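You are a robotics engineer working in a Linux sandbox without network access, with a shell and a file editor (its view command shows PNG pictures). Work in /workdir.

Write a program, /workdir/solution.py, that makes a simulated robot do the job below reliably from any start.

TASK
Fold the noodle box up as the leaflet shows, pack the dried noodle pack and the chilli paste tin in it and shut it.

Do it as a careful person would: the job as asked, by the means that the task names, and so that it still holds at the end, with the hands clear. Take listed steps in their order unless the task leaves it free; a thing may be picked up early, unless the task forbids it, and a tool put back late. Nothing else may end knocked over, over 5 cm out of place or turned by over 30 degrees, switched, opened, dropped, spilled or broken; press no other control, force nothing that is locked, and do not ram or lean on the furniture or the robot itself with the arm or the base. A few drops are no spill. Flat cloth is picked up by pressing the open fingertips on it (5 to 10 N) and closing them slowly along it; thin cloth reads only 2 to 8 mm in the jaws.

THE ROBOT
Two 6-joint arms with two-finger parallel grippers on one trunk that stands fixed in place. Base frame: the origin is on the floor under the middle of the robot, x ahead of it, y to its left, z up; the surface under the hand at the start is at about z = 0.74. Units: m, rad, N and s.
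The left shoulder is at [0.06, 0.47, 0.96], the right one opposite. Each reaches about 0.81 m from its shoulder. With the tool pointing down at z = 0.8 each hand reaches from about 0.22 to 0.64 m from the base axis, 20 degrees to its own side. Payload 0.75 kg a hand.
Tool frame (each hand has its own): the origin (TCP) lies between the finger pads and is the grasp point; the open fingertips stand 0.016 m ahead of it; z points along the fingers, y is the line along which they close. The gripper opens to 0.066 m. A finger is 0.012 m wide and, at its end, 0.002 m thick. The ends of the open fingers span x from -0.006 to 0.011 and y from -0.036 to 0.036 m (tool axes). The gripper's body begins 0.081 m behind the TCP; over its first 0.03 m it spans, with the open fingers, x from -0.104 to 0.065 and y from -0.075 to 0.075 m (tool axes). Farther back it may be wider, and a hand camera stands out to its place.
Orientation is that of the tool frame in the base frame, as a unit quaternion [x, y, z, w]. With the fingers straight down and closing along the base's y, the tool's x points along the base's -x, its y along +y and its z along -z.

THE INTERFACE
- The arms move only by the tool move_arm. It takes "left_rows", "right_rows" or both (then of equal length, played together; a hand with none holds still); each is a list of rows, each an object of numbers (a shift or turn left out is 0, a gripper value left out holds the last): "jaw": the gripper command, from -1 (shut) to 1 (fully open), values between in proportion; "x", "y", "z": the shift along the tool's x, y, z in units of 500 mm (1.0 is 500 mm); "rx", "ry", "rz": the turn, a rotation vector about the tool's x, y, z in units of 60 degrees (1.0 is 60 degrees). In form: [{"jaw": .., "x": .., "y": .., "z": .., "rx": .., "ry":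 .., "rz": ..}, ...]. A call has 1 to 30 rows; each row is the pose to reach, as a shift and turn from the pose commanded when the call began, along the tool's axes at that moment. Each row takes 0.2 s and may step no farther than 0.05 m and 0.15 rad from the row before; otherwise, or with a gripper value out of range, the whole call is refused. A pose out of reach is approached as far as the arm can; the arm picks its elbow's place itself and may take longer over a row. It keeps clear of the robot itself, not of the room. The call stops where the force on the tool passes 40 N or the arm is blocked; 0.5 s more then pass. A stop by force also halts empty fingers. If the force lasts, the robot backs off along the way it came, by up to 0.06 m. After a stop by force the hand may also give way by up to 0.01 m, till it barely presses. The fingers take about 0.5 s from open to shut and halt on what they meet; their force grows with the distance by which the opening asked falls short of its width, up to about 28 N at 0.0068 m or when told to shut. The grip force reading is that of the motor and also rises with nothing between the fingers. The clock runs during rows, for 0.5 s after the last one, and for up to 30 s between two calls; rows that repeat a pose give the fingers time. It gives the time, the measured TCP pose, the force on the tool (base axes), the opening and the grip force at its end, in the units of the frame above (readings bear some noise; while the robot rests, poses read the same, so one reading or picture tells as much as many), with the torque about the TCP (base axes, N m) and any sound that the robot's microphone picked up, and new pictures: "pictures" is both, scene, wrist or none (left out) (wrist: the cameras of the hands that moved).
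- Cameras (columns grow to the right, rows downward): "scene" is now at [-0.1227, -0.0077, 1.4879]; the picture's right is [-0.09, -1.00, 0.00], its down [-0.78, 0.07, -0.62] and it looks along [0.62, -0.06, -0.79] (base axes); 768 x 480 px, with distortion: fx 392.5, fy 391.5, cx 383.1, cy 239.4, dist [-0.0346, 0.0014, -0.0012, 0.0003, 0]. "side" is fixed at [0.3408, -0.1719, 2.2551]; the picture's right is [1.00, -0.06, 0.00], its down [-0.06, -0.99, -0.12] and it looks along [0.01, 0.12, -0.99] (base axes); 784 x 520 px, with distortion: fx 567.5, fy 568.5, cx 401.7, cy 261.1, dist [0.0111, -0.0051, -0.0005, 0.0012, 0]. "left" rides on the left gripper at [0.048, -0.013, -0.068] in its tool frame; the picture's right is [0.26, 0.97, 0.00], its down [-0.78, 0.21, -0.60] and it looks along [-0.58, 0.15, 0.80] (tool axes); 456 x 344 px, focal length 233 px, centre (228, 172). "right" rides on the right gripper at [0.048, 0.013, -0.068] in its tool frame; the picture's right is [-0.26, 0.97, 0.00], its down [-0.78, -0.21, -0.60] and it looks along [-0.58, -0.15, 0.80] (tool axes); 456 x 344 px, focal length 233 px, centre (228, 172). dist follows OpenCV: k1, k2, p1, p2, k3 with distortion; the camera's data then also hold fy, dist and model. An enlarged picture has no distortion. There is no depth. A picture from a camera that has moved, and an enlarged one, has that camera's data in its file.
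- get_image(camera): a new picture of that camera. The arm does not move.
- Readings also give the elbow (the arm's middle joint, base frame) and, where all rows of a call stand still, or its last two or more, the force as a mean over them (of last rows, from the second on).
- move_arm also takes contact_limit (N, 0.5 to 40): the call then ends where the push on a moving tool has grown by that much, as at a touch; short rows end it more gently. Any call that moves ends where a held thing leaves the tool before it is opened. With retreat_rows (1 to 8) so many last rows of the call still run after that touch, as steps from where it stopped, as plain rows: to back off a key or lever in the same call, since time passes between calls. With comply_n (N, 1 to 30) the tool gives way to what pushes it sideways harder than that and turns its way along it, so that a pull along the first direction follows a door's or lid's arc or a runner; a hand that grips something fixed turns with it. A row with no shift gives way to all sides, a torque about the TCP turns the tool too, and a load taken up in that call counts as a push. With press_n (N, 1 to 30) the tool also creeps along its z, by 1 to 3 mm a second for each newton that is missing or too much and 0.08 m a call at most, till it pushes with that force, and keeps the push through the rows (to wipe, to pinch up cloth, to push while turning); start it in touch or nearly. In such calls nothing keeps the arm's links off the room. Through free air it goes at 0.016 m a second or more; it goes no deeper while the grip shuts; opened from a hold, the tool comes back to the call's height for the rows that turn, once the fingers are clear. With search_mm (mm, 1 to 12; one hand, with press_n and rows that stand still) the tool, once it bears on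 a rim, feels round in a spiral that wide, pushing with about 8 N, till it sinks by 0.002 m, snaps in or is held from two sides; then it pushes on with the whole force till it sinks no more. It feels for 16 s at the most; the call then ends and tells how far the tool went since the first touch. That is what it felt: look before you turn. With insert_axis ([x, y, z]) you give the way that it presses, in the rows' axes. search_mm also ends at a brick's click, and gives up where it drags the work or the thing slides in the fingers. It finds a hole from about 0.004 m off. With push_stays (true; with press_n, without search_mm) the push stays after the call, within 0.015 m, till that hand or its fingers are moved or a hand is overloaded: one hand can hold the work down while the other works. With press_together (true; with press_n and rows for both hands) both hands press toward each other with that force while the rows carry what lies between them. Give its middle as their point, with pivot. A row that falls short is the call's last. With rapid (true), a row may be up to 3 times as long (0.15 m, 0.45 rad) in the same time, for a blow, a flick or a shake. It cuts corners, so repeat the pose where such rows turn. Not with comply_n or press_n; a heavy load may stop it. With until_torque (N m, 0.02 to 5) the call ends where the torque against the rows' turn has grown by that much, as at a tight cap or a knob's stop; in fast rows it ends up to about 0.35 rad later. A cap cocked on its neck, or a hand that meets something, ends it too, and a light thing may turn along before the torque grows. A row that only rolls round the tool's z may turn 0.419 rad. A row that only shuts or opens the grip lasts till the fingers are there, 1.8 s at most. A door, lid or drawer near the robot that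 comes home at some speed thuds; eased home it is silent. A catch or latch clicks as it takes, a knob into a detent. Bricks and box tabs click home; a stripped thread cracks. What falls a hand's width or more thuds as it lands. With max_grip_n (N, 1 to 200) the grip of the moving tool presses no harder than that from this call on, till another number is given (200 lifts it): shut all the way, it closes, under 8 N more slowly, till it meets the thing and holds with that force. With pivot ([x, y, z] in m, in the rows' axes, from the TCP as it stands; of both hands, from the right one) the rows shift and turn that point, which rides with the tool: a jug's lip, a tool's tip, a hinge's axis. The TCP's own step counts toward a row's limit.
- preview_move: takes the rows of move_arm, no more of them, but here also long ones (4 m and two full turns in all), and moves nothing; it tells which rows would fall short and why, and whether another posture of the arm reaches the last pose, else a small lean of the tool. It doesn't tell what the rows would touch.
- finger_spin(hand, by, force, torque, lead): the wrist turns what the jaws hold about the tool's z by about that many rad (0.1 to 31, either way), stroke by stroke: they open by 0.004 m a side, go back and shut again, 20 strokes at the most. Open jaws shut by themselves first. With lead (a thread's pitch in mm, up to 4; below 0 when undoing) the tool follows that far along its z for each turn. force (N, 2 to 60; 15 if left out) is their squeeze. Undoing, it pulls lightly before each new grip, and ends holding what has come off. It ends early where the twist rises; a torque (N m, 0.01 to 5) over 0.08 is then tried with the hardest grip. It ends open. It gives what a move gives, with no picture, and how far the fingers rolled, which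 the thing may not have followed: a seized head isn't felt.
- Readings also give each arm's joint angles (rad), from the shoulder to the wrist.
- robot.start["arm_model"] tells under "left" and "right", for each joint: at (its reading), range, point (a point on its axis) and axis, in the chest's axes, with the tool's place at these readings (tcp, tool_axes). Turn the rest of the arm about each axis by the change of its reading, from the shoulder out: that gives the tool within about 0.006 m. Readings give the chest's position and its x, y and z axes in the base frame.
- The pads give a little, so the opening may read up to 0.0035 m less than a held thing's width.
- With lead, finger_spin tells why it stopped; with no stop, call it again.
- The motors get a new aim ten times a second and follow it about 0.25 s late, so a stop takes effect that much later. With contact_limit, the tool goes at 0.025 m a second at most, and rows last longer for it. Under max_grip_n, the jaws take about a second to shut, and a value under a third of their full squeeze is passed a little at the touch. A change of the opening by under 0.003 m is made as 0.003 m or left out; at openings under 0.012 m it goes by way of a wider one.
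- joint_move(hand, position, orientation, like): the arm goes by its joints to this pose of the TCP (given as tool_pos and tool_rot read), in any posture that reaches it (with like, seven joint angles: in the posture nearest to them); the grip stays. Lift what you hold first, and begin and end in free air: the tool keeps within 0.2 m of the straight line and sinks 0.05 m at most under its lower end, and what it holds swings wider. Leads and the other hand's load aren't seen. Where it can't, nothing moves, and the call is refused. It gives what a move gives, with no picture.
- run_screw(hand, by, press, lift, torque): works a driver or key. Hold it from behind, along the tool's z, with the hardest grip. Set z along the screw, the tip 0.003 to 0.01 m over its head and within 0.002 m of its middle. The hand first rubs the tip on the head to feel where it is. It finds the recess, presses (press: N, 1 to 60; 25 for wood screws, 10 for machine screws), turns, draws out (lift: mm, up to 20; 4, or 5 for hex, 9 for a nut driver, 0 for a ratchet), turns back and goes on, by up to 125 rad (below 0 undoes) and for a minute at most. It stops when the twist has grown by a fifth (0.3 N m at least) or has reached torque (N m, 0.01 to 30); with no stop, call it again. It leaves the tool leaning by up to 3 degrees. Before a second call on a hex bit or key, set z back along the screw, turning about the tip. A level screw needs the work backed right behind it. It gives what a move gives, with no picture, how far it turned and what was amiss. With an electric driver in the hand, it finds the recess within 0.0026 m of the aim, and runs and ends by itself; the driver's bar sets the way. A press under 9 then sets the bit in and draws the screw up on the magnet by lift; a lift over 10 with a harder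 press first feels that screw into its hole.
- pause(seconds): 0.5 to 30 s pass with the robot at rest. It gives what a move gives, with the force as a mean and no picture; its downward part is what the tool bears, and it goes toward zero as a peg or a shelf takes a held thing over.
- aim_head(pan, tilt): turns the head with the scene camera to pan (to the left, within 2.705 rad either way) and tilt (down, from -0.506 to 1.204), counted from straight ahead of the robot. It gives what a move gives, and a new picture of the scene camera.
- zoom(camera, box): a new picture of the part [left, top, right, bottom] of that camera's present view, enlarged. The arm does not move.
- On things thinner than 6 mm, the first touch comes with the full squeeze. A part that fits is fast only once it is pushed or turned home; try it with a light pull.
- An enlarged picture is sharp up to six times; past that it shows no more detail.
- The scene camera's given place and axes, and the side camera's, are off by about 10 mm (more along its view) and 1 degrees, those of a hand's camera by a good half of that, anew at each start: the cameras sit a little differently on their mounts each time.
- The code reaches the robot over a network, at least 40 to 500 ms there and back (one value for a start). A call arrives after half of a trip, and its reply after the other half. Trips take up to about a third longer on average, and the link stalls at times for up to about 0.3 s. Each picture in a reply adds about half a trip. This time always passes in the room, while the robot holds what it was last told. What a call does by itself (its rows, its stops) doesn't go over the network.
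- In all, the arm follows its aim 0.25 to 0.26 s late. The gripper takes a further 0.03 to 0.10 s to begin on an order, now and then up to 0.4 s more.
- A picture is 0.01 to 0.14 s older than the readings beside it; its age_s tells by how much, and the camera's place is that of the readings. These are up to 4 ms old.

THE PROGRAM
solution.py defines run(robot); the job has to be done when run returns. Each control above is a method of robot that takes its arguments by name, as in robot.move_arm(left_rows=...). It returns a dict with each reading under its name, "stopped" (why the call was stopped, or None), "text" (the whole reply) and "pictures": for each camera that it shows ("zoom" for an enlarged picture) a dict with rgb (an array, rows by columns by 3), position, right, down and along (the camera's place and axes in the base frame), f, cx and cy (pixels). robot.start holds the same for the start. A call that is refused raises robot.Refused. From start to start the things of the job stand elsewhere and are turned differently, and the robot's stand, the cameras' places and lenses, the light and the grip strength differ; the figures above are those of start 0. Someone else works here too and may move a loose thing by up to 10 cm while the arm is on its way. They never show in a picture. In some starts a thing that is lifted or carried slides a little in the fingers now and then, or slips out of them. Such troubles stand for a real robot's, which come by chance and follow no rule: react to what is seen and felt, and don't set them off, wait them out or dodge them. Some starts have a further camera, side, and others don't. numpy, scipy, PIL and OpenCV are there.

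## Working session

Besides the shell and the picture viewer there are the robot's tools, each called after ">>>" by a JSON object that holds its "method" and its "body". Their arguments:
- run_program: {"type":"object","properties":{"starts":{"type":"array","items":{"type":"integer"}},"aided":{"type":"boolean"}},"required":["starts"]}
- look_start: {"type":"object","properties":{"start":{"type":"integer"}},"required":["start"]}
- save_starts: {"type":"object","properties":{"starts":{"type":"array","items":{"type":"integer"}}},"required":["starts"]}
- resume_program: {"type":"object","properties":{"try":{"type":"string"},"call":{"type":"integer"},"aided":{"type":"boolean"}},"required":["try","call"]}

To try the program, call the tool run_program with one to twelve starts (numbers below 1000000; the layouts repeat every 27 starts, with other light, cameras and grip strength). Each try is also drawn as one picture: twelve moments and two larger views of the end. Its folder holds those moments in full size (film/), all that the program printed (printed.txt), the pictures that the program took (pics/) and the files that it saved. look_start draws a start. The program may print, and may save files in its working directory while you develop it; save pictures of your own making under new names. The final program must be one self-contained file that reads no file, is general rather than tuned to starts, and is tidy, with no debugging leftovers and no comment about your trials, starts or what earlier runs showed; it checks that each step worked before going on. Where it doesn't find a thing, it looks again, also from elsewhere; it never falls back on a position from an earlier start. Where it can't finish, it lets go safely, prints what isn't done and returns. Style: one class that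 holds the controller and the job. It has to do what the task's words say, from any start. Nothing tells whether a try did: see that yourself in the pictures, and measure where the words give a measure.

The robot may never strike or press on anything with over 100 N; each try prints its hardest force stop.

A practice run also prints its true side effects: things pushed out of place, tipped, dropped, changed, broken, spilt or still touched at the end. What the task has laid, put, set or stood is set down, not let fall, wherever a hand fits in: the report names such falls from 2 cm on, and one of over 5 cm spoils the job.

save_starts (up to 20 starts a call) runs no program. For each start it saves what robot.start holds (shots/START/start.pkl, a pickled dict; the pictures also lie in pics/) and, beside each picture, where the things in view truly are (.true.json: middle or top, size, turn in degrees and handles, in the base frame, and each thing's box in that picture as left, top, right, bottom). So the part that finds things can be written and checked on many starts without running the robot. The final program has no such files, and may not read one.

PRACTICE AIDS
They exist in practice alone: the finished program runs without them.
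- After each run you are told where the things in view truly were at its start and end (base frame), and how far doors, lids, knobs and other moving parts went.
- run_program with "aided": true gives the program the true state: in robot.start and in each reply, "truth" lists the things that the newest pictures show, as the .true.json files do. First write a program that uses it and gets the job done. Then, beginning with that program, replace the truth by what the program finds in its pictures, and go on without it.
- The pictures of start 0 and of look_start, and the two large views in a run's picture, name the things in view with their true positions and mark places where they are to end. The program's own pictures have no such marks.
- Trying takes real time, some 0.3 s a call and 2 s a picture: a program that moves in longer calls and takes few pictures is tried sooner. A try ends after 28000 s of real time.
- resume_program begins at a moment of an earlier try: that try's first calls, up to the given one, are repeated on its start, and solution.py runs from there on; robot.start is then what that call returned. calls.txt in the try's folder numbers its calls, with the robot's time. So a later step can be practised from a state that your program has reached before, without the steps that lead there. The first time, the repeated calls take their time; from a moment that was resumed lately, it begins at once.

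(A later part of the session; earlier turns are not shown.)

```bash
cd /workdir; cat dev/core.py
```

```text
import cv2
import numpy as np
from scipy.ndimage import map_coordinates
from scipy.optimize import least_squares
from scipy.spatial.transform import Rotation

DEG = np.pi / 180
MM = 0.001
UP = np.array([0.0, 0.0, 1.0])
TABLE_Z = 0.74
HANDS = ('left', 'right')
SIDE = {'left': 1, 'right': -1}
OPEN = 66.0                                   # mm between the open fingers
LIFT_LEAD = 19.0                              # mm that the soft arm aims beyond a flap's edge

# ---------------------------------------------------------------- the arms
TIP = np.array([0.0025, 0.0, 0.016])          # fingertips in the tool frame
WRIST_TO_TIP = TIP + [0.0, 0.0, 0.1997]
UPPER_ARM, FOREARM = np.hypot(0.06, 0.3), 0.3
STIFFNESS = np.array([46.0, 260.0, 230.0, 12.0, 60.0, 10.0])        # N m / rad
FRICTION = np.array([1.4, 13.0, 8.0, 3.5, 4.0, 3.5]) * 1e-3         # rad of dead band
SAG = np.array([0.0, 0.040, 0.020, 0.06, 0.035, 0.0])               # rad per metre of lever


def rot(axis, angle):
    """Rotation matrix about a unit axis."""
    x, y, z = axis
    k = np.array([[0, -z, y], [z, 0, -x], [-y, x, 0]], float)
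    return np.eye(3) + np.sin(angle) * k + (1 - np.cos(angle)) * k @ k


def rot_x(angle):
    return rot((1, 0, 0), angle)


def rot_y(angle):
    return rot((0, 1, 0), angle)


def rot_z(angle):
    return rot((0, 0, 1), angle)


def from_vector(vector):
    angle = np.linalg.norm(vector)
    return rot(np.asarray(vector) / angle, angle) if angle > 1e-12 else np.eye(3)


def to_vector(matrix):
    return Rotation.from_matrix(matrix).as_rotvec()


def unit(vector):
    vector = np.asarray(vector, float)
    return vector / np.linalg.norm(vector, axis=-1, keepdims=True)


def wrap(angle):
    return (angle + np.pi) % (2 * np.pi) - np.pi


def attitude(heading, tilt, spin):
    """Tool pointing down, leant by tilt so that it points toward heading; its -x faces spin (degrees)."""
    across = (np.sin(heading * DEG), -np.cos(heading * DEG), 0)
    return rot(across, tilt * DEG) @ rot_z(spin * DEG) @ np.diag([-1.0, 1.0, -1.0])


def shoulder(hand):
    return np.array([0.06, 0.47 * SIDE[hand], 0.96])


def forward(hand, q):
    """Fingertip position, tool axes and position Jacobian at these joint angles."""
    m = -SIDE[hand]
    waist = rot_z(m * q[0])
    upper = waist @ rot_y(q[1])
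    elbow = shoulder(hand) + upper @ [0.06, 0, 0.3]
    fore = upper @ rot_y(q[2] - np.pi / 2)
    wrist = elbow + fore[:, 0] * FOREARM
    rolled = fore @ rot_x(m * q[3])
    bent = rolled @ rot_y(q[4])
    axes = bent @ rot_x(m * q[5]) @ rot_y(np.pi / 2)
    tip = wrist + axes @ WRIST_TO_TIP
    joints = np.array([m * UP, waist[:, 1], waist[:, 1], m * fore[:, 0], rolled[:, 1], m * bent[:, 0]])
    points = np.array([shoulder(hand), shoulder(hand), elbow, wrist, wrist, wrist])
    return tip, axes, np.cross(joints, tip - points).T


def inverse(hand, tip, axes):
    """Joint angles (elbow up, wrist bent down) for a fingertip pose, and the stretch of the arm."""
    m = -SIDE[hand]
    d = tip - axes @ WRIST_TO_TIP - shoulder(hand)
    out, stretch = np.hypot(d[0], d[1]), np.linalg.norm(d)
    heading = np.arctan2(d[1], d[0])
    cosine = (UPPER_ARM ** 2 + stretch ** 2 - FOREARM ** 2) / (2 * UPPER_ARM * stretch)
    rise = np.arctan2(d[2], out) + np.arccos(np.clip(cosine, -1, 1))
    lean = np.arctan2(0.3, 0.06) - rise
    pitch = -np.arctan2(d[2] - UPPER_ARM * np.sin(rise), out - UPPER_ARM * np.cos(rise))
    w = (rot_z(heading) @ rot_y(pitch)).T @ axes @ rot_y(-np.pi / 2)
    return np.array([m * heading, lean, pitch - lean + np.pi / 2, m * np.arctan2(w[1, 0], -w[2, 0]),
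                     np.arccos(np.clip(w[0, 0], -1, 1)), m * np.arctan2(w[0, 1], w[0, 2])]), stretch


# ---------------------------------------------------------------- the blank (mm; x across, y toward the lid)
def mirrored(half):
    return half + [(-x, y) for x, y in half[::-1]]


def flipped(outline):
    return [(-x, y) for x, y in outline[::-1]]


SIDE_WALL = [(91, -58.8), (153, -58.8), (153, 58.8), (91, 58.8)]
FRONT_EAR = [(93.5, -114), (141.5, -114), (151.5, -94.5), (151.5, -58.8), (93.5, -58.8)]
BACK_EAR = [(97.5, 58.8), (151, 58.8), (147, 94.5), (120.5, 94.5)]
# name: parent, a point of the crease, the crease's axis, outline (anticlockwise)
PANELS = {
    'floor': (None, None, None, mirrored([(91, -61.2), (91, 61.2)])),
    'side+': ('floor', (91, 0), (0, -1, 0), SIDE_WALL),
    'side-': ('floor', (-91, 0), (0, 1, 0), flipped(SIDE_WALL)),
    'front ear+': ('side+', (0, -58.8), (-1, 0, 0), FRONT_EAR),
    'front ear-': ('side-', (0, -58.8), (-1, 0, 0), flipped(FRONT_EAR)),
    'back ear+': ('side+', (0, 58.8), (1, 0, 0), BACK_EAR),
    'back ear-': ('side-', (0, 58.8), (1, 0, 0), flipped(BACK_EAR)),
    'front': ('floor', (0, -61.2), (-1, 0, 0), mirrored([(91, -123.3), (91, -61.2)])),
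    'top': ('front', (0, -123.3), (-1, 0, 0), mirrored([(89, -131.2), (89, -123.3)])),
    'inner': ('top', (0, -131.2), (-1, 0, 0), mirrored([(85.5, -191.7), (89, -131.2)])),
    'back': ('floor', (0, 61.2), (1, 0, 0), mirrored([(91, 61.2), (91, 125.4)])),
    'lid': ('back', (0, 125.4), (1, 0, 0), mirrored([(91, 125.4), (91, 242.5)])),
    'tongue': ('lid', (0, 242.5), (1, 0, 0), mirrored([(22, 242.5), (22, 256.5), (14, 268.3)])),
}
OUTLINE = mirrored([(33, -191.7), (34, -194), (66, -194), (67, -191.7), (85.5, -191.7), (89, -131.2), (89, -123.3),
                    (91, -123.3), (91, -114), (141.5, -114), (151.5, -94.5), (151.5, -58.8), (153, -58.8), (153, 58.8),
                    (151, 58.8), (147, 94.5), (120.5, 94.5), (97.5, 58.8), (91, 58.8), (91, 242.5), (22, 242.5),
                    (22, 256.5), (14, 268.3)])
SLOTS = [[(x0, y0), (x0, y1), (x1, y1), (x1, y0)]
         for x0, x1, y0, y1 in ((32, 69, -55.7, -51.7), (-69, -32, -55.7, -51.7), (-25, 25, -130, -124.7))]
CARD = 2 * MM


def edge_samples(outlines, spacing=5):
    """Points (m) along the edges of outlines, and the normals that point away from the card."""
    points, normals = [], []
    for outline in outlines:
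        corners = np.array(outline, float)
        for a, b in zip(corners, np.roll(corners, -1, axis=0)):
            length = np.linalg.norm(b - a)
            if length > 10:
                along = (b - a) / length
                for s in np.linspace(3, length - 3, max(2, int(length / spacing))):
                    points.append([*(a + along * s) * MM, 0])
                    normals.append([along[1], -along[0], 0])
    return np.array(points), np.array(normals)


FLAT_POINTS, FLAT_NORMALS = edge_samples([OUTLINE] + SLOTS)


class View:
    """A picture with its lens, and the camera's place as best known."""

    def __init__(self, picture):
        self.rgb = picture['rgb']
        self.origin = np.array(picture['position'], float)
        u, _, v = np.linalg.svd(np.array([picture['right'], picture['down'], picture['along']], float).T)
        self.axes = u @ v
        self.focal = np.array([picture['f'], picture.get('fy', picture['f'])])
        self.centre = np.array([picture['cx'], picture['cy']]) - 0.5
        self.dist = picture.get('dist')
        self.smooth = cv2.GaussianBlur(self.rgb.astype(np.float32), (0, 0), 0.8)

    def project(self, points, origin=None, axes=None):
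        d = (points - (self.origin if origin is None else origin)) @ (self.axes if axes is None else axes)
        xy = d[..., :2] / np.maximum(d[..., 2:], 1e-3)
        if self.dist is not None:
            k1, k2, p1, p2, k3 = self.dist
            x, y = xy[..., 0], xy[..., 1]
            r2 = np.minimum(x * x + y * y, 3.0)
            gain = 1 + r2 * (k1 + r2 * (k2 + r2 * k3))
            xy = np.stack([x * gain + 2 * p1 * x * y + p2 * (r2 + 2 * x * x),
                           y * gain + p1 * (r2 + 2 * y * y) + 2 * p2 * x * y], -1)
        return xy * self.focal + self.centre

    def sample(self, image, pixels, outside=0.0, order=1):
        return map_coordinates(image, [pixels[..., 1], pixels[..., 0]], order=order, cval=outside)

    def warmth(self):
        """How much redder than blue each pixel is: high on card, low on the table."""
        return (self.smooth[..., 0] - self.smooth[..., 2]) / (self.smooth.sum(-1) + 20)

    def hidden(self):
        """Where the robot's own dark parts are."""
        value = self.smooth.max(-1)
        dark = (value < 0.5 * np.percentile(value, 85)) & (self.warmth() < 0.14)
        return cv2.dilate(cv2.morphologyEx(dark.astype(np.uint8), cv2.MORPH_OPEN, np.ones((3, 3))), np.ones((7, 7)))

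    def plan(self, z, step, area=(0.1, 0.85, -0.75, 0.75)):
        """The picture laid onto a level plane: colours, and the place of each cell."""
        x, y = np.meshgrid(np.arange(area[0], area[1], step), np.arange(area[2], area[3], step), indexing='ij')
        places = np.stack([x, y, np.full_like(x, z)], -1)
        pixels = self.project(places).astype(np.float32)
        return cv2.remap(self.smooth, pixels[..., 0], pixels[..., 1], cv2.INTER_LINEAR), places


class Unfinished(Exception):
    """A step of the job could not be done."""


class NoodleBoxJob:
    def __init__(self, robot):
        self.robot = robot
        self.reading = robot.start
        self.offset = {h: np.zeros(6) for h in HANDS}
        self.mount = {h: np.zeros(6) for h in HANDS}
        self.head_error = np.zeros(6)
        self.scene = None
        self.aim, self.sent, self.slack, self.push = {}, {}, {}, {}
        self.jaw = {h: 1.0 for h in HANDS}
        for hand in HANDS:
            self.take_over(hand)
        self.box = np.zeros(3)
        self.mirror = 1
        self.front_hand, self.back_hand = HANDS

    # ------------------------------------------------------------ moving
    def read_pose(self, hand):
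        axes = Rotation.from_quat(self.reading[hand + '_tool_rot']).as_matrix()
        return np.array(self.reading[hand + '_tool_pos']) + axes @ TIP, axes

    def joints(self, hand):
        return inverse(hand, *self.read_pose(hand))[0]

    def pose(self, hand):
        """Where the fingertips truly are."""
        return forward(hand, self.joints(hand) + self.offset[hand])[:2]

    def take_over(self, hand):
        self.sent[hand] = self.read_pose(hand)
        self.aim[hand] = self.pose(hand)
        self.slack[hand] = np.zeros(6)
        self.push[hand] = np.zeros(3)

    def call(self, control, **arguments):
        reply = getattr(self.robot, control)(**arguments)
        if 'left_tool_pos' in reply:
            self.reading = reply
        return reply

    def command_for(self, hand, tip, axes, push, ease=1.0):
        """The pose to command so that the soft, rubbing arm comes to this pose and pushes with this force.

        With ease below 1 a joint takes up only that share of its dead band in one row."""
        q = inverse(hand, tip, axes)[0]
        jacobian = forward(hand, q)[2]
        moved = 10 * (q - inverse(hand, *self.aim[hand])[0]) + 2 * jacobian.T @ (push - self.push[hand]) / STIFFNESS
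        moved = np.clip(moved, -2 * ease * FRICTION, 2 * ease * FRICTION)
        self.slack[hand] = np.clip(self.slack[hand] + moved, -FRICTION, FRICTION)
        self.aim[hand], self.push[hand] = (tip, axes), push
        lead = self.slack[hand] + SAG * jacobian[2] + jacobian.T @ push / STIFFNESS
        return forward(hand, q - self.offset[hand] + lead)[:2]

    def rows_along(self, hand, way, step, turn):
        """Splits waypoints (dicts of at, axes, jaw, push, rows, ease) into steps of one row each."""
        (tip, axes), push, steps = self.aim[hand], self.push[hand], []
        for point in way:
            to_tip, to_axes = np.array(point.get('at', tip), float), point.get('axes', axes)
            to_push = np.array(point.get('push', push), float)
            roll = inverse(hand, to_tip, to_axes)[0][5] - inverse(hand, tip, axes)[0][5]
            roll *= -SIDE[hand] * (abs(roll) > 1.5)          # a long roll goes the way that the wrist allows
            swing = to_vector(axes.T @ to_axes @ rot_z(-roll))
            count = int(np.ceil(max(np.linalg.norm(to_tip - tip) / step, np.linalg.norm(swing + roll * UP) / turn,
                                    point.get('rows', 1)) - 1e-6))
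            for s in np.arange(1, count + 1) / count:
                steps.append((point.get('jaw'), tip + (to_tip - tip) * s, axes @ from_vector(swing * s) @ rot_z(roll * s),
                              push + (to_push - push) * s, point.get('ease', 1.0)))
            tip, axes, push = to_tip, to_axes, to_push
        return steps

    def move(self, ways, step=0.03, turn=0.11, **options):
        """Plays waypoints for one or both hands; returns whether the move ran to its end."""
        steps = {h: self.rows_along(h, way, step, turn) for h, way in ways.items()}
        count = max(len(s) for s in steps.values())
        poses = {h: [] for h in steps}
        last = {h: self.sent[h] for h in steps}
        for i in range(count):
            goal = {}
            for hand, own in steps.items():
                jaw, *pose = own[min(i, len(own) - 1)]
                self.jaw[hand] = self.jaw[hand] if jaw is None else jaw
                goal[hand] = self.command_for(hand, *pose)
            swing = {h: to_vector(last[h][1].T @ goal[h][1]) for h in steps}
            parts = int(np.ceil(max(max(np.linalg.norm(goal[h][0] - last[h][0]) / 0.046,
                                        np.linalg.norm(swing[h]) / 0.145, 1) for h in steps)))
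            for hand in steps:
                for s in np.arange(1, parts + 1) / parts:
                    poses[hand].append((last[hand][0] + (goal[hand][0] - last[hand][0]) * s,
                                        last[hand][1] @ from_vector(swing[hand] * s), self.jaw[hand]))
            last = goal
        for first in range(0, len(poses[hand]), 30):
            rows = {h + '_rows': self.rows_for(h, poses[h][first:first + 30]) for h in poses}
            if self.call('move_arm', **rows, **options)['stopped']:
                for hand in HANDS:
                    self.take_over(hand)
                return False
        return True

    def rows_for(self, hand, poses):
        start, start_axes = self.sent[hand]
        rows = []
        for tip, axes, jaw in poses:
            shift = start_axes.T @ ((tip - axes @ TIP) - (start - start_axes @ TIP)) / 0.5
            turn = to_vector(start_axes.T @ axes) / (60 * DEG)
            rows.append(dict(zip(('x', 'y', 'z', 'rx', 'ry', 'rz', 'jaw'), map(float, (*shift, *turn, jaw)))))
        self.sent[hand] = poses[-1][:2]
        return rows

    def jump(self, hand, tip, axes):
        """Goes to a pose in free air by the joints, which also fixes the arm's posture and commanded pose."""
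        tip, axes = self.sent[hand] = self.command_for(hand, np.array(tip, float), axes, np.zeros(3))
        like = np.insert(inverse(hand, tip, axes)[0], 2, 0.0)
        self.call('joint_move', hand=hand, position=(tip - axes @ TIP).tolist(),
                  orientation=Rotation.from_matrix(axes).as_quat().tolist(), like=like.tolist())

    def park_pose(self, hand):
        return np.array([0.33, 0.42 * SIDE[hand], 1.0]), attitude(0, 0, -10 * SIDE[hand])

    # ------------------------------------------------------------ looking
    def frame(self, box=None):
        """The box's axes; its x is mirrored where need be, so that it points toward the robot."""
        return rot_z((self.box if box is None else box)[2]) * [self.mirror, 1, 1]

    def at(self, x, y, z=0.0, box=None):
        """A point given in mm in the box's frame (z from the table), in the base frame."""
        box = self.box if box is None else box
        return np.array([box[0], box[1], TABLE_Z]) + self.frame(box) @ np.array([x, y, z]) * MM

    def local(self, point):
        return self.frame().T @ (point - self.at(0, 0)) / MM

    def tool(self, spin, toward_x=0.0, toward_y=0.0):
        """A tool attitude in the box's frame: pointing down, leant toward x and y, its -x facing spin (degrees)."""
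        roll, pitch = rot_y(-toward_x * DEG), rot_x(toward_y * DEG)
        lean = pitch @ roll if abs(np.sin(spin * DEG)) < 0.7 else roll @ pitch
        return self.frame() @ lean @ attitude(0, 0, spin) * [1, self.mirror, 1]

    def head_view(self, picture):
        view = View(picture)
        view.told = view.origin, view.axes
        view.origin, view.axes = self.head_place(view, self.head_error)
        return view

    @staticmethod
    def head_place(view, error):
        return view.told[0] + error[:3], from_vector(error[3:]) @ view.told[1]

    def look_at(self, point, radius):
        """An enlarged picture by the head's camera of what lies within radius of a point."""
        height, width = self.scene.rgb.shape[:2]
        half = np.clip(radius / ((point - self.scene.origin) @ self.scene.axes[:, 2]) * self.scene.focal[0],
                       width / 12, width / 2) * np.array([1, height / width])
        middle = np.clip(self.scene.project(point), half, [width, height] - half)
        box = [int(v) for v in (*(middle - half), *(middle + half))]
        return self.head_view(self.call('zoom', camera='scene', box=box)['pictures']['zoom'])

    def hand_view(self, hand, picture):
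        view = View(picture)
        tip, axes = self.read_pose(hand)
        view.hand, view.joints = hand, self.joints(hand)
        view.told = axes.T @ (view.origin - tip), axes.T @ view.axes
        view.origin, view.axes = self.hand_place(view, self.offset[hand], self.mount[hand])
        return view

    @staticmethod
    def hand_place(view, offset, mount):
        tip, axes, _ = forward(view.hand, view.joints + offset)
        return tip + axes @ (view.told[0] + mount[:3]), axes @ from_vector(mount[3:]) @ view.told[1]

    @staticmethod
    def search_blank(view):
        """The place and turn at which the flat blank's shape best matches the card-coloured area, and the match."""
        step = 0.005
        colours, places = view.plan(TABLE_Z, step)
        value = colours.max(-1)
        warmth = (colours[..., 0] - colours[..., 2]) / (colours.sum(-1) + 20)
        lit = value > 0.5 * np.percentile(value, 80)
        middle = lit & (np.abs(places[..., 1]) < 0.5) & (places[..., 0] < 0.6)
        evidence = np.clip((warmth - np.percentile(warmth[middle], 25) - 0.07) / 0.04, -1, 1) * lit
        best = (-1.0, None)
        for yaw in np.arange(0, 360, 4) * DEG:
            shape = np.zeros((131, 131), np.uint8)
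            corners = np.array(OUTLINE) * MM @ rot_z(yaw)[:2, :2].T / step + 65
            cv2.fillPoly(shape, [np.round(corners[:, ::-1] * 16).astype(np.int32)], 1, shift=4)
            kernel = 2.0 * shape - cv2.dilate(shape, np.ones((11, 11)))
            match = cv2.filter2D(evidence.astype(np.float32), -1, kernel / np.abs(kernel).sum(),
                                 borderType=cv2.BORDER_CONSTANT)
            cell = np.unravel_index(match.argmax(), match.shape)
            if match[cell] > best[0]:
                best = (match[cell], np.array([*places[cell][:2], yaw]))
        return best[1], best[0]

    def match_flat(self, view, reach):
        """Finds the flat blank's edges in a view whose place may be off; returns edge points (box frame), pixels, normals."""
        turn, middle = rot_z(self.box[2]), self.at(0, 0)
        facing = (((view.origin - middle) @ turn - FLAT_POINTS) * FLAT_NORMALS).sum(1) > 0
        own = FLAT_POINTS + np.outer(~facing, UP) * CARD
        points, along = own @ turn.T + middle, np.cross(UP, FLAT_NORMALS) @ turn.T
        warmth, hidden = view.warmth(), view.hidden()

        def seen(error, these):
            return view.project(these, view.origin + error[:3], from_vector(error[3:]) @ view.axes)

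        error = np.zeros(6)
        for radius in np.maximum(reach * np.array([1, 0.8, 0.6, 0.4, 0.25, 0.15, 0.1, 0.0]), 3):
            pixels = seen(error, points)
            tangent = seen(error, points + along * MM) - pixels
            normal = unit(np.stack([-tangent[:, 1], tangent[:, 0]], 1) + 1e-9)
            shifts = np.arange(-radius, radius + 0.1, 0.25 if radius < 5 else 0.5)
            line = pixels[:, None] + shifts[:, None] * normal[:, None]
            fall = view.sample(warmth, line - 0.7 * normal[:, None]) - view.sample(warmth, line + 0.7 * normal[:, None])
            fall[view.sample(hidden, line, 1, 0) > 0] = 0
            good = fall.max(1) > 0.015
            if good.sum() < 30:
                return None
            found = (pixels + shifts[fall.argmax(1)][:, None] * normal)[good]

            def misses(e):
                return ((seen(e, points[good]) - found) * normal[good]).sum(1)

            error = least_squares(lambda e: np.r_[misses(e), e[:3] / 0.02, e[3:] / 0.1], error, loss='cauchy',
                                  f_scale=max(radius / 5, 0.7), max_nfev=15).x
        close = np.abs(misses(error)) < 1.5
        if close.sum() < 60 or close.mean() < 0.7:
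            return None
        return own[good][close], found[close], normal[good][close]

    def fit_calibration(self, matches):
        """Fits the blank's place, the joints' zero errors and the cameras' mounts to all edges seen."""
        spread = np.r_[[0.03, 0.03, 0.1], [0.012] * 3, [0.02] * 3, np.tile([0.04] * 6 + [0.007] * 3 + [0.012] * 3, 2)]
        start = np.r_[self.box, np.zeros(30)]

        def split(scaled):
            v = start + scaled * spread
            return v[:3], v[3:9], {'left': v[9:15], 'right': v[21:27]}, {'left': v[15:21], 'right': v[27:33]}

        def misses(scaled):
            box, head, offset, mount = split(scaled)
            out = [scaled]
            for view, (own, found, normal) in matches:
                hand = getattr(view, 'hand', None)
                place = self.hand_place(view, offset[hand], mount[hand]) if hand else self.head_place(view, head)
                pixels = view.project(own @ rot_z(box[2]).T + [box[0], box[1], TABLE_Z], *place)
                out.append(((pixels - found) * normal).sum(1) / (2.0 if hand else 1.0))
            return np.concatenate(out)

        fit = least_squares(misses, np.zeros(33), max_nfev=20)
        self.box, self.head_error, self.offset, self.mount = split(fit.x)
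        self.scene.origin, self.scene.axes = self.head_place(self.scene, self.head_error)
        for hand in HANDS:
            self.aim[hand] = self.pose(hand)
        return 2 * np.std(fit.fun[33:])

    def calibrate(self):
        for hand in HANDS:
            self.jump(hand, *self.park_pose(hand))
        self.scene = self.head_view(self.call('aim_head', pan=0.0, tilt=0.95)['pictures']['scene'])
        self.box, match = self.search_blank(self.scene)
        view = self.look_at(self.at(0, 37), 0.3)
        matches = [(view, self.match_flat(view, 20))]
        middle = self.at(0, 30)
        middle[0] = max(middle[0], 0.42)
        for ahead, aside, height, heading, tilt, spin in (
                (-0.10, 0.16, 0.17, -54, 12, -54), (-0.08, 0.15, 0.13, -54, 25, -110), (-0.03, 0.16, 0.14, -60, 12, 0),
                (-0.10, 0.14, 0.12, -15, 25, -20), (-0.04, 0.14, 0.14, -100, 25, -75), (-0.08, 0.16, 0.15, -60, 20, -140)):
            self.move({h: [dict(at=middle + [ahead, aside * SIDE[h], height], jaw=1,
                                axes=attitude(heading * SIDE[h], tilt, spin * SIDE[h])), dict(rows=3)]
                       for h in HANDS}, pictures='wrist')
            for hand in HANDS:
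                view = self.hand_view(hand, self.reading['pictures'][hand])
                matches.append((view, self.match_flat(view, 30)))
        print('match', match, [m and len(m[0]) for _, m in matches])
        rms = self.fit_calibration([m for m in matches if m[1]])
        print('rms', rms, self.box, self.head_error, self.offset, self.mount)
```

```bash
cd /workdir; cat dev/fold.py; cat dev/devx.py; cat tools/mk.sh; cat tmp/e.py
```

```text
    # ------------------------------------------------------------ folding
    def take_sides(self):
        """The hand next to the blank's front works the front, the other one the lid."""
        self.mirror = 1 if np.cos(self.box[2]) < 0 else -1
        self.front_hand, self.back_hand = HANDS[::self.mirror]

    def finger_offset(self, axes, gap, toward):
        """From the middle of the fingertips to the lowest pad corner of the finger that lies toward (x, y)."""
        side = np.sign(axes[:, 1] @ self.frame() @ [*toward, 0])
        return axes @ [np.clip(-axes[2, 0] * 10, -1, 1) * 5.5, side * gap / 2, 0] * MM

    def finger(self, point, axes, gap=OPEN, toward=(0, 0), push=(0, 0, 0), **more):
        """A waypoint for one finger at a point of the box's frame, the jaws gap mm apart."""
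        return dict(at=self.at(*point) - self.finger_offset(axes, gap, toward), axes=axes, jaw=2 * gap / OPEN - 1,
                    push=self.frame() @ push, **more)

    def finger_place(self, hand, gap=OPEN, toward=(0, 0)):
        tip, axes = self.pose(hand)
        return self.local(tip + self.finger_offset(axes, gap, toward))

    def reaching(self, hand, point, spin=None):
        """An attitude for this point, leant outward as far as the arm's reach asks."""
        out = (point - shoulder(hand))[:2]
        heading = np.arctan2(out[1], out[0]) / DEG
        tilt = np.arcsin(np.clip((np.linalg.norm(out) - 0.53) / 0.216, 0, 0.75)) / DEG
        return attitude(heading, tilt, heading if spin is None else spin)

    def rise(self, hand, height=0.13):
        tip = self.aim[hand][0]
        return dict(at=[tip[0], tip[1], max(tip[2], TABLE_Z + height)], push=[0, 0, 0])

    def drag_blank(self, goal):
        """Presses both hands on the flat blank and slides it to the goal (x, y, turn)."""
        spots = {}
        for hand, y in ((self.front_hand, -115), (self.back_hand, 165)):
            spots[hand] = min(((x, y) for x in range(-60, 61, 20)), key=lambda p: abs(self.at(*p)[0] - 0.38))
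        axes = {h: self.reaching(h, self.at(*spots[h]) + [0.03, 0, 0]) for h in HANDS}
        self.move({h: [dict(at=self.at(*spots[h], 70), axes=axes[h], jaw=-1), dict(at=self.at(*spots[h], 10)),
                       dict(at=self.at(*spots[h], 2), push=[0, 0, -5], rows=3)] for h in HANDS})
        held = {h: self.local(self.pose(h)[0]) for h in HANDS}
        turn = wrap(goal[2] - self.box[2])
        change = np.array([*(goal - self.box)[:2], turn])
        count = int(max(np.linalg.norm(self.at(*held[h], goal) - self.at(*held[h])) for h in HANDS) / 0.008) + 2
        extra = {h: np.zeros(3) for h in HANDS}
        ways = {}
        for hand in HANDS:
            track = np.array([self.at(*held[hand], self.box + change * s) for s in np.linspace(0, 1, count + 1)])
            ways[hand] = [dict(at=b, push=1.3 * unit(b - a + 1e-9) + [0, 0, -5]) for a, b in zip(track, track[1:])]
        self.move(ways)
        for _ in range(4):
            miss = {h: (self.at(*held[h], goal) - self.pose(h)[0]) * [1, 1, 0] for h in HANDS}
            if max(np.linalg.norm(m) for m in miss.values()) < 0.005:
                break
            for hand in HANDS:
                extra[hand] += 0.8 * miss[hand]
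            self.move({h: [dict(at=self.at(*held[h], goal) + extra[h], rows=3)] for h in HANDS})
        self.box = np.array(goal)
        self.move({h: [dict(at=self.pose(h)[0], push=[0, 0, -2], rows=2),
                       dict(at=self.pose(h)[0] + 0.01 * UP, push=[0, 0, 0], rows=2),
                       dict(at=self.pose(h)[0] + 0.1 * UP)] for h in HANDS})

    def hold_down(self, hand, x, y, gap=OPEN, force=13, lean=42):
        """Pins the blank to the table with both fingertips of a hand."""
        axes = self.tool(270, 0, -lean) if hand == self.back_hand else self.tool(90, 0, lean)
        self.move({hand: [self.finger((x, y, 90), axes, gap), self.finger((x, y, 10), axes, gap),
                          self.finger((x, y, 2), axes, gap, push=(0, 0, -4), rows=3)]})
        self.move({hand: [self.finger(self.finger_place(hand), axes, gap, push=(0, 0, -force), rows=3, ease=0)]})

    def let_up(self, hand):
        tip = self.pose(hand)[0]
        self.move({hand: [dict(at=tip, push=[0, 0, -1], rows=3), dict(at=tip + 0.01 * UP, push=[0, 0, 0], rows=2),
                          dict(at=tip + 0.1 * UP)]})

    def slacken(self, hand):
        """Aims at where the hand is, so that its joints rest in their friction and press on nothing."""
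        self.aim[hand], self.slack[hand], self.push[hand] = self.pose(hand), np.zeros(6), np.zeros(3)

    def prise(self, hand, edge, out, axes, length, top, stay=False):
        """Raises a flat flap's edge by a finger pad's friction, so far that its crease takes a set.

        The soft waist joint alone brings the finger to the edge and pushes, which keeps it level.
        The finger is turned so that its lowest corner leads, which meets the edge square.
        A first nip leaves the edge a little off the table, so that the pad gets below it at the second."""
        edge, out = np.array([*edge, 0.0]), np.array([*out, 0.0])
        arm = (self.at(*edge) - shoulder(hand)) * [1, 1, 0]
        across = unit(np.cross(UP, arm)) @ self.frame()
        inward, outside = -np.sign(across @ out), 6 / abs(across @ out)
        before = edge - inward * outside * across
        axes = max((axes @ rot_z(turn * DEG) for turn in (-18, 18)), key=lambda a: abs(a[2, 1]))

        def finger(point, **more):
            return self.finger(point, axes, toward=out[:2], **more)

        def swung(start, height, lead=1.0, **more):
            turn = rot_z(inward * (outside + lead * LIFT_LEAD) * MM / np.linalg.norm(arm))
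            arc = self.frame() @ (height * UP + (np.sqrt(length ** 2 - height ** 2) - length) * out) * MM
            return dict(at=shoulder(hand) + turn @ (start[0] - shoulder(hand)) + arc, axes=turn @ start[1], **more)

        def nip():
            self.move({hand: [finger(before + 10 * UP), finger(before + 4 * UP, rows=2),
                              finger(before, push=(0, 0, -3), rows=4)]})
            self.slacken(hand)
            start = self.aim[hand]
            self.move({hand: [dict(rows=3, ease=0), swung(start, 0, rows=10, ease=0), dict(rows=2, ease=0)]})
            self.move({hand: [swung(start, 1, rows=10, ease=0.05), swung(start, 8, rows=8)]})
            self.note(hand, out, 'off')
            return start

        self.move({hand: [finger(before + 90 * UP)]})
        start = nip()
        self.move({hand: [swung(start, 3, -0.4, rows=8)]})
        start = nip()
        self.move({hand: [swung(start, h, rows=2) for h in np.linspace(11, top, 8)]})
        held_back = -inward * (self.pose(hand)[0] - self.aim[hand][0]) @ self.frame() @ across / MM
        self.note(hand, out, f'up {held_back:.1f}')
        if stay and held_back > 0.25 * LIFT_LEAD:
            return True
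        self.move({hand: [swung(start, 0.7 * top, 0.3, rows=4), finger(edge + 0.5 * top * UP + 12 * out, rows=4),
                          finger(edge + 90 * UP + 12 * out)]})
        self.note(hand, out, 'left')
        return held_back > 0.25 * LIFT_LEAD

    def fold_over(self, hand, crease, out, axes, length, to_angle, dwell=0):
        """Gets a finger under a prised flap, carries it round its crease to an angle and follows it back."""
        crease, out = np.array([*crease, 1.0]), np.array([*out, 0.0])

        def finger(angle, reach, **more):
            point = crease + reach * (np.cos(angle * DEG) * out + np.sin(angle * DEG) * UP)
            return self.finger(point + 3 * UP * max(angle - 90, 0) / 90, axes, toward=out[:2], **more)

        radius = length - 17
        up = [finger(a, np.interp(a, (5, 60), (length - 12, radius)), rows=2) for a in np.linspace(5, 60, 6)]
        over = [finger(a, radius, rows=2) for a in np.linspace(72, to_angle - 8, 6)]
        outside = finger(4, length + 14)
        self.move({hand: [dict(outside, at=outside['at'] + 0.085 * UP), outside, dict(rows=2)]})
        self.move({hand: up + over + [dict(rows=2)]})
        aim = to_angle - 8
        for _ in range(4):
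            place = self.finger_place(hand, toward=out[:2]) - crease
            short = to_angle - np.arctan2(place[2], place @ out) / DEG
            self.note(hand, out, f'over {to_angle - short:.0f}')
            if short < 2.5:
                break
            aim += min(0.8 * short, 12)
            self.move({hand: [finger(aim, radius, rows=3), dict(rows=2)]})
        if dwell:
            self.call('pause', seconds=dwell)
            self.note(hand, out, 'dwelt')
        self.move({hand: over[::-1] + [finger(70, radius + 45)]})
        self.note(hand, out, 'back')

    def side_attitude(self, side):
        for lean in range(12, 46):
            axes = self.tool(90, -9 * side, lean)
            if inverse(self.front_hand, self.at(135 * side, -25), axes)[1] < 0.568:
                break
        return axes

    def within_reach(self, hand, tip, axes, reach=0.572):
        """An attitude leant outward as far as need be for the arm to reach this point without straightening."""
        across = unit(np.cross(tip - shoulder(hand), UP))
        for lean in np.arange(0, 40) * DEG:
            if inverse(hand, tip, rot(across, lean) @ axes)[1] < reach:
                break
        return rot(across, lean) @ axes

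    def fold_ear(self, side, end, wall=87):
        """Pinches an ear from above and turns it round its crease, past square, so that it stays folded in."""
        hand = self.front_hand if end < 0 else self.back_hand
        radius, furthest = (29, 148) if end < 0 else (22, 150)

        def pinch(angle, gap=0, z=44, aside=0.0, **more):
            tip = self.at(side * (91 + aside - radius * np.sin(angle * DEG)),
                          end * (58.8 + radius * np.cos(angle * DEG)), z)
            axes = self.within_reach(hand, tip, self.tool(180 + end * side * (angle - 90)))
            return dict(at=tip, axes=axes, jaw=2 * gap / OPEN - 1, **more)

        aside = 44 / np.tan(wall * DEG)
        self.move({hand: [pinch(0, 44, 100, aside + 2), pinch(0, 44, aside=aside + 2, rows=4),
                          pinch(0, aside=aside, rows=4)]})
        self.move({hand: [pinch(0, rows=2)] + [pinch(a) for a in np.linspace(0, furthest, 14)[1:]]})
        self.call('pause', seconds=6)
        self.note(hand, None, 'turned')
        self.move({hand: [pinch(a) for a in np.linspace(furthest, 85, 7)[1:]] +
                   [pinch(85, 24, rows=4), pinch(85, 24, 100, rows=4)]})
        self.note(hand, None, 'ear')

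    def raise_front(self, x=-5):
        """Prises the inner wall, creases it so that it will roll over easily, and pulls the front wall up by it."""
        hand = self.front_hand
        if not self.prise(hand, (x - 5, -191.7), (0, -1), self.tool(180, -10, 9), 100, 20, True):
            return False

        def bend(angle, radius, force=0.0, **more):
            return self.finger((x, -130 - radius * np.cos(angle * DEG), 2 + radius * np.sin(angle * DEG)),
                               self.tool(180, -10, np.interp(angle, (20, 45), (6, -10))),
                               np.interp(angle, (45, 90), (OPEN, 24)), (0, -1), push=(0, force, -force / 3), **more)

        def pinch(wall, slope, lean, force=0.0, **more):
            y = -61.2 - 70 * np.cos(wall * DEG) - 28 * np.cos(slope * DEG)
            z = 3 + 70 * np.sin(wall * DEG) + 28 * np.sin(slope * DEG)
            return self.finger((x, y, z), self.tool(180, -10, lean), more.pop('gap', 0), push=(0, 0, -force), **more)

        self.move({hand: [bend(a, np.interp(a, (22, 60, 90), (55, 54, 48)), np.interp(a, (30, 80), (4, 1.5)), rows=3)
                          for a in np.linspace(22, 82, 7)]})
        self.note(hand, (0, -1), 'crease')
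        self.move({hand: [bend(75, 30, 1, rows=4), pinch(0, 78, 2, 1, rows=4), dict(rows=2)]})
        self.call('pause', seconds=6)
        self.note(hand, None, 'pinched')
        self.move({hand: [pinch(a, np.interp(a, (0, 50), (82, 112)), np.interp(a, (0, 50), (0, -18)), rows=2)
                          for a in np.linspace(10, 80, 8)]})
        self.call('pause', seconds=8)
        self.note(hand, None, 'pulled')
        self.move({hand: [pinch(65, 104, -12, rows=3), pinch(48, 95, -4, rows=3), pinch(48, 95, -4, gap=30, rows=4),
                          self.finger((x, -105, 135), self.tool(180, -10, 0), 30)]})
        self.note(hand, None, 'free')
        return True

    def roll_front(self, x=0):
        """Sweeps the inner wall over with one finger while the other stands the front wall up; then squeezes it home."""
        hand = self.front_hand

        def jaws(outer, inner, **more):
            span = np.subtract(inner, outer)
            return self.finger((x, *outer), self.tool(180, -10, np.arctan2(span[1], span[0]) / DEG),
                               np.linalg.norm(span), (0, -1), **more)

        self.move({hand: [jaws((-178, 110), (-136, 141)), jaws((-180, 45), (-138, 76)), dict(rows=2)]})
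        for y in (-110, -75, -61):
            self.move({hand: [jaws((y, 45), (y + 42, 76), rows=5)]})
            self.note(hand, (0, -1), 'sweep')
        for angle in (90, 108, 126, 144, 160):
            radius = np.interp(angle, (72, 160), (45, 51))
            inner = (-61 + radius * np.sin(angle * DEG), 64 + radius * np.cos(angle * DEG))
            outer = inner[1] - (inner[0] + 61) * np.tan(np.interp(angle, (72, 160), (36, 3)) * DEG)
            ok = self.move({hand: [jaws((-61, outer), inner, rows=4)]})
            self.note(hand, (0, -1), 'roll')
            if not ok:
                return
        self.move({hand: [self.finger((x, -57, 15), self.tool(180, -10, 1), 0, rows=4), dict(rows=3)]})
        self.note(hand, (0, 1), f"squeezed {self.reading[hand + '_grip_width']}")
import pickle
np.set_printoptions(precision=4,suppress=True,linewidth=170)
NAMES={'side-':'left side','side+':'right side','front ear-':'left front ear','front ear+':'right front ear','back ear-':'left back ear','back ear+':'right back ear','front':'front wall','top':'wall top','inner':'inner wall','back':'back wall','lid':'lid','tongue':'lid tongue'}
SHORT={'side-':'S-','side+':'S+','front ear-':'F-','front ear+':'F+','back ear-':'B-','back ear+':'B+','front':'FW','top':'WT','inner':'IW','back':'BW','lid':'LID','tongue':'TG'}
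class Dev(NoodleBoxJob):
    def __init__(s,robot):
        s.truth={}; s.log=[]; s.n=0; s.T=np.zeros(3); s.cams=dict(robot.start.get('pictures') or {})
        for t in robot.start.get('truth') or []: s.truth[t['name']]=t
        super().__init__(robot)
    def call(s,control,**a):
        r=super().call(control,**a); s.n+=1
        for t in r.get('truth') or []: s.truth[t['name']]=t
        for l in r.get('text','').split('\n'):
            if l and not l.startswith(('clock','left_','right_','chest','head pan','stops so','left joints allow','right joints allow')) and 'times; it has' not in l: print('   TXT',s.n,l[:160])
        return r
    def true_box(s):
        b=s.truth['noodle box']; c=np.array(b['centre'][:2]); yaw=b['yaw']*DEG
        t=s.truth
        if 'noodle box left side' in t and 'noodle box right side' in t:
            d=np.array(t['noodle box right side']['pivot'])-t['noodle box left side']['pivot']; y2=np.arctan2(d[1],d[0])
            if abs(wrap(y2-yaw))<0.8*DEG: yaw+=np.clip(wrap(y2-yaw),-.5*DEG,.5*DEG)
        return np.array([*c,yaw])
    def align(s):
        t=s.true_box(); a=wrap(s.box[2]-t[2]); s.T=np.array([*(s.box[:2]-rot_z(a)[:2,:2]@t[:2]),a]); print('box vs truth',(s.box-t)[:2]*1000,a/DEG)
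    def fix(s):
        t=s.true_box(); s.box=np.array([*(rot_z(s.T[2])[:2,:2]@t[:2]+s.T[:2]),t[2]+s.T[2]])
    def now(s,n):
        if s.mirror<0: n=n.translate(str.maketrans('+-','-+'))
        return s.truth.get('noodle box '+NAMES[n],{}).get('now',0)
    def angles(s):
        old=s.__dict__.setdefault('old',{}); o=[]
        for k,v in SHORT.items():
            a=s.now(k)
            if abs(a-old.get(k,0))>1.2: o.append(f"{v}={a:.{int(abs(a)<5)}f}"); old[k]=a
        return ' '.join(o)
    def height(s,n):
        ang={k:s.now(k) for k in NAMES}; T={}
        for m,(par,pt,ax,_) in PANELS.items():
            if par is None: T[m]=(np.eye(3),np.zeros(3)); continue
            R=rot(ax,ang[m]*DEG); c=np.array([*pt,1.0]); Rp,tp=T[par]; T[m]=(Rp@R,Rp@(c-R@c)+tp)
        p={'side+':(153,0,0),'side-':(-153,0,0),'inner':(0,-191.7,0),'tongue':(0,268.3,0),'lid':(0,242.5,0)}[n]
        return T[n][0]@p+T[n][1]
    def note(s,hand,out,tag):
        if not s.truth or getattr(s,"quiet",0): return
        p=s.finger_place(hand,s.reading[hand+'_grip_width']*1000,(0,0) if out is None else out[:2])
        b=s.truth['noodle box']; k=s.box; s.fix(); t=s.box; s.box=k; d=s.loc(np.array([*t[:2],TABLE_Z]))
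        print(f"[{s.n}] {tag} {hand[0]} {p[0]:.1f} {p[1]:.1f} {p[2]:.1f} |box {d[0]:.0f} {d[1]:.0f} {wrap(t[2]-k[2])/DEG:.1f}"+(f" tilt {b['tilt']}" if b['tilt'] else ''),s.angles(),'F',*[f"{np.linalg.norm(s.reading[h+'_contact_force']):.0f}" for h in HANDS])
    def loc(s,p): return s.local(p)
    def st(s,tag='',hands=HANDS):
        o=f"[{s.n}] {tag}"
        for h in hands:
            p=s.pose(h)[0]; f=lambda v:' '.join(f'{x:.1f}' for x in v)
            o+=f" |{h[0]} {f(s.loc(p))} e {f(s.loc(p)-s.loc(s.aim[h][0]))} F {' '.join(f'{x:.0f}' for x in s.frame().T@s.reading[h+'_contact_force'])}"
        if s.truth:
            b=s.truth['noodle box']; k=s.box; s.fix(); t=s.box; s.box=k; d=s.loc(np.array([*t[:2],TABLE_Z]))
            o+=f" |box {d[0]:.0f} {d[1]:.0f} {wrap(t[2]-k[2])/DEG:.1f}"+(f" tilt {b['tilt']}" if b['tilt'] else '')+' '+s.angles()
        print(o)
    def att(s,heading,tilt,spin): return rot_z(s.box[2])@attitude(heading,tilt,spin)
    def vec(s,*v): return s.frame()@np.array(v,float)
    def snap(s,p=None,r=0.2): return s.look_at(s.at(0,0,30) if p is None else p,r)
    def side(s,X=None,w=0.2):
        p=View(s.cams['side']); X=s.at(0,0,30) if X is None else X; c=p.project(X); z=(X-p.origin)@p.axes[:,2]
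        H,W=p.rgb.shape[:2]; w=min(max(w/z*p.focal[0],W/12),W/2); h=w*H/W; c=np.clip(c,[w,h],[W-w,H-h])
        return s.call('zoom',camera='side',box=[int(c[0]-w),int(c[1]-h),int(c[0]+w),int(c[1]+h)])
    def save(s,name):
        d={k:v for k,v in s.__dict__.items() if k not in ('robot','reading','log')}
        import copy
        d['scene']=copy.copy(s.scene); d['scene'].rgb=np.zeros(s.scene.rgb.shape[:2]+(0,)); d['scene'].smooth=None; d['scene']=d['scene'].__dict__
        d['cams']={c:{k:(np.zeros(v.shape[:2]+(0,)) if k=='rgb' else v) for k,v in p.items()} for c,p in s.cams.items() if c=='side'}
        pickle.dump(d,open(f'state_{name}.pkl','wb')); print('SAVED',name,'call',s.n)
    def load(s,blob):
        import base64
        d=pickle.loads(base64.b64decode(blob)); sc=d.pop('scene'); d.pop('old',0); s.__dict__.update(d); s.scene=View.__new__(View); s.scene.__dict__.update(sc)
        for c in s.cams.values(): c['rgb']=np.zeros(c['rgb'].shape[:2]+(3,),np.uint8)
#!/bin/bash
# mk.sh [state.pkl] < experiment
cd /workdir; cat dev/core.py dev/fold.py dev/devx.py > solution.py
if [ -n "$1" ]; then echo "BLOB='$(base64 -w0 $1)'" >> solution.py; fi
cat - >> solution.py; python3 -m py_compile solution.py
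def run(robot):
    s=Dev(robot); s.load(BLOB); s.fix()
    A,B=s.front_hand,s.back_hand
    for k in range(4):
        if s.raise_front(): break
        s.fix()
    else: return
    s.fix(); s.save('raised')
    s.roll_front(); s.st()
    s.snap(); s.save('rolled')
    s.move({A:[s.finger((0,-57,15),s.tool(180,-10,1),40,rows=4),dict(rows=2),s.rise(A)]}); s.st(); s.snap(); s.save('free')
```

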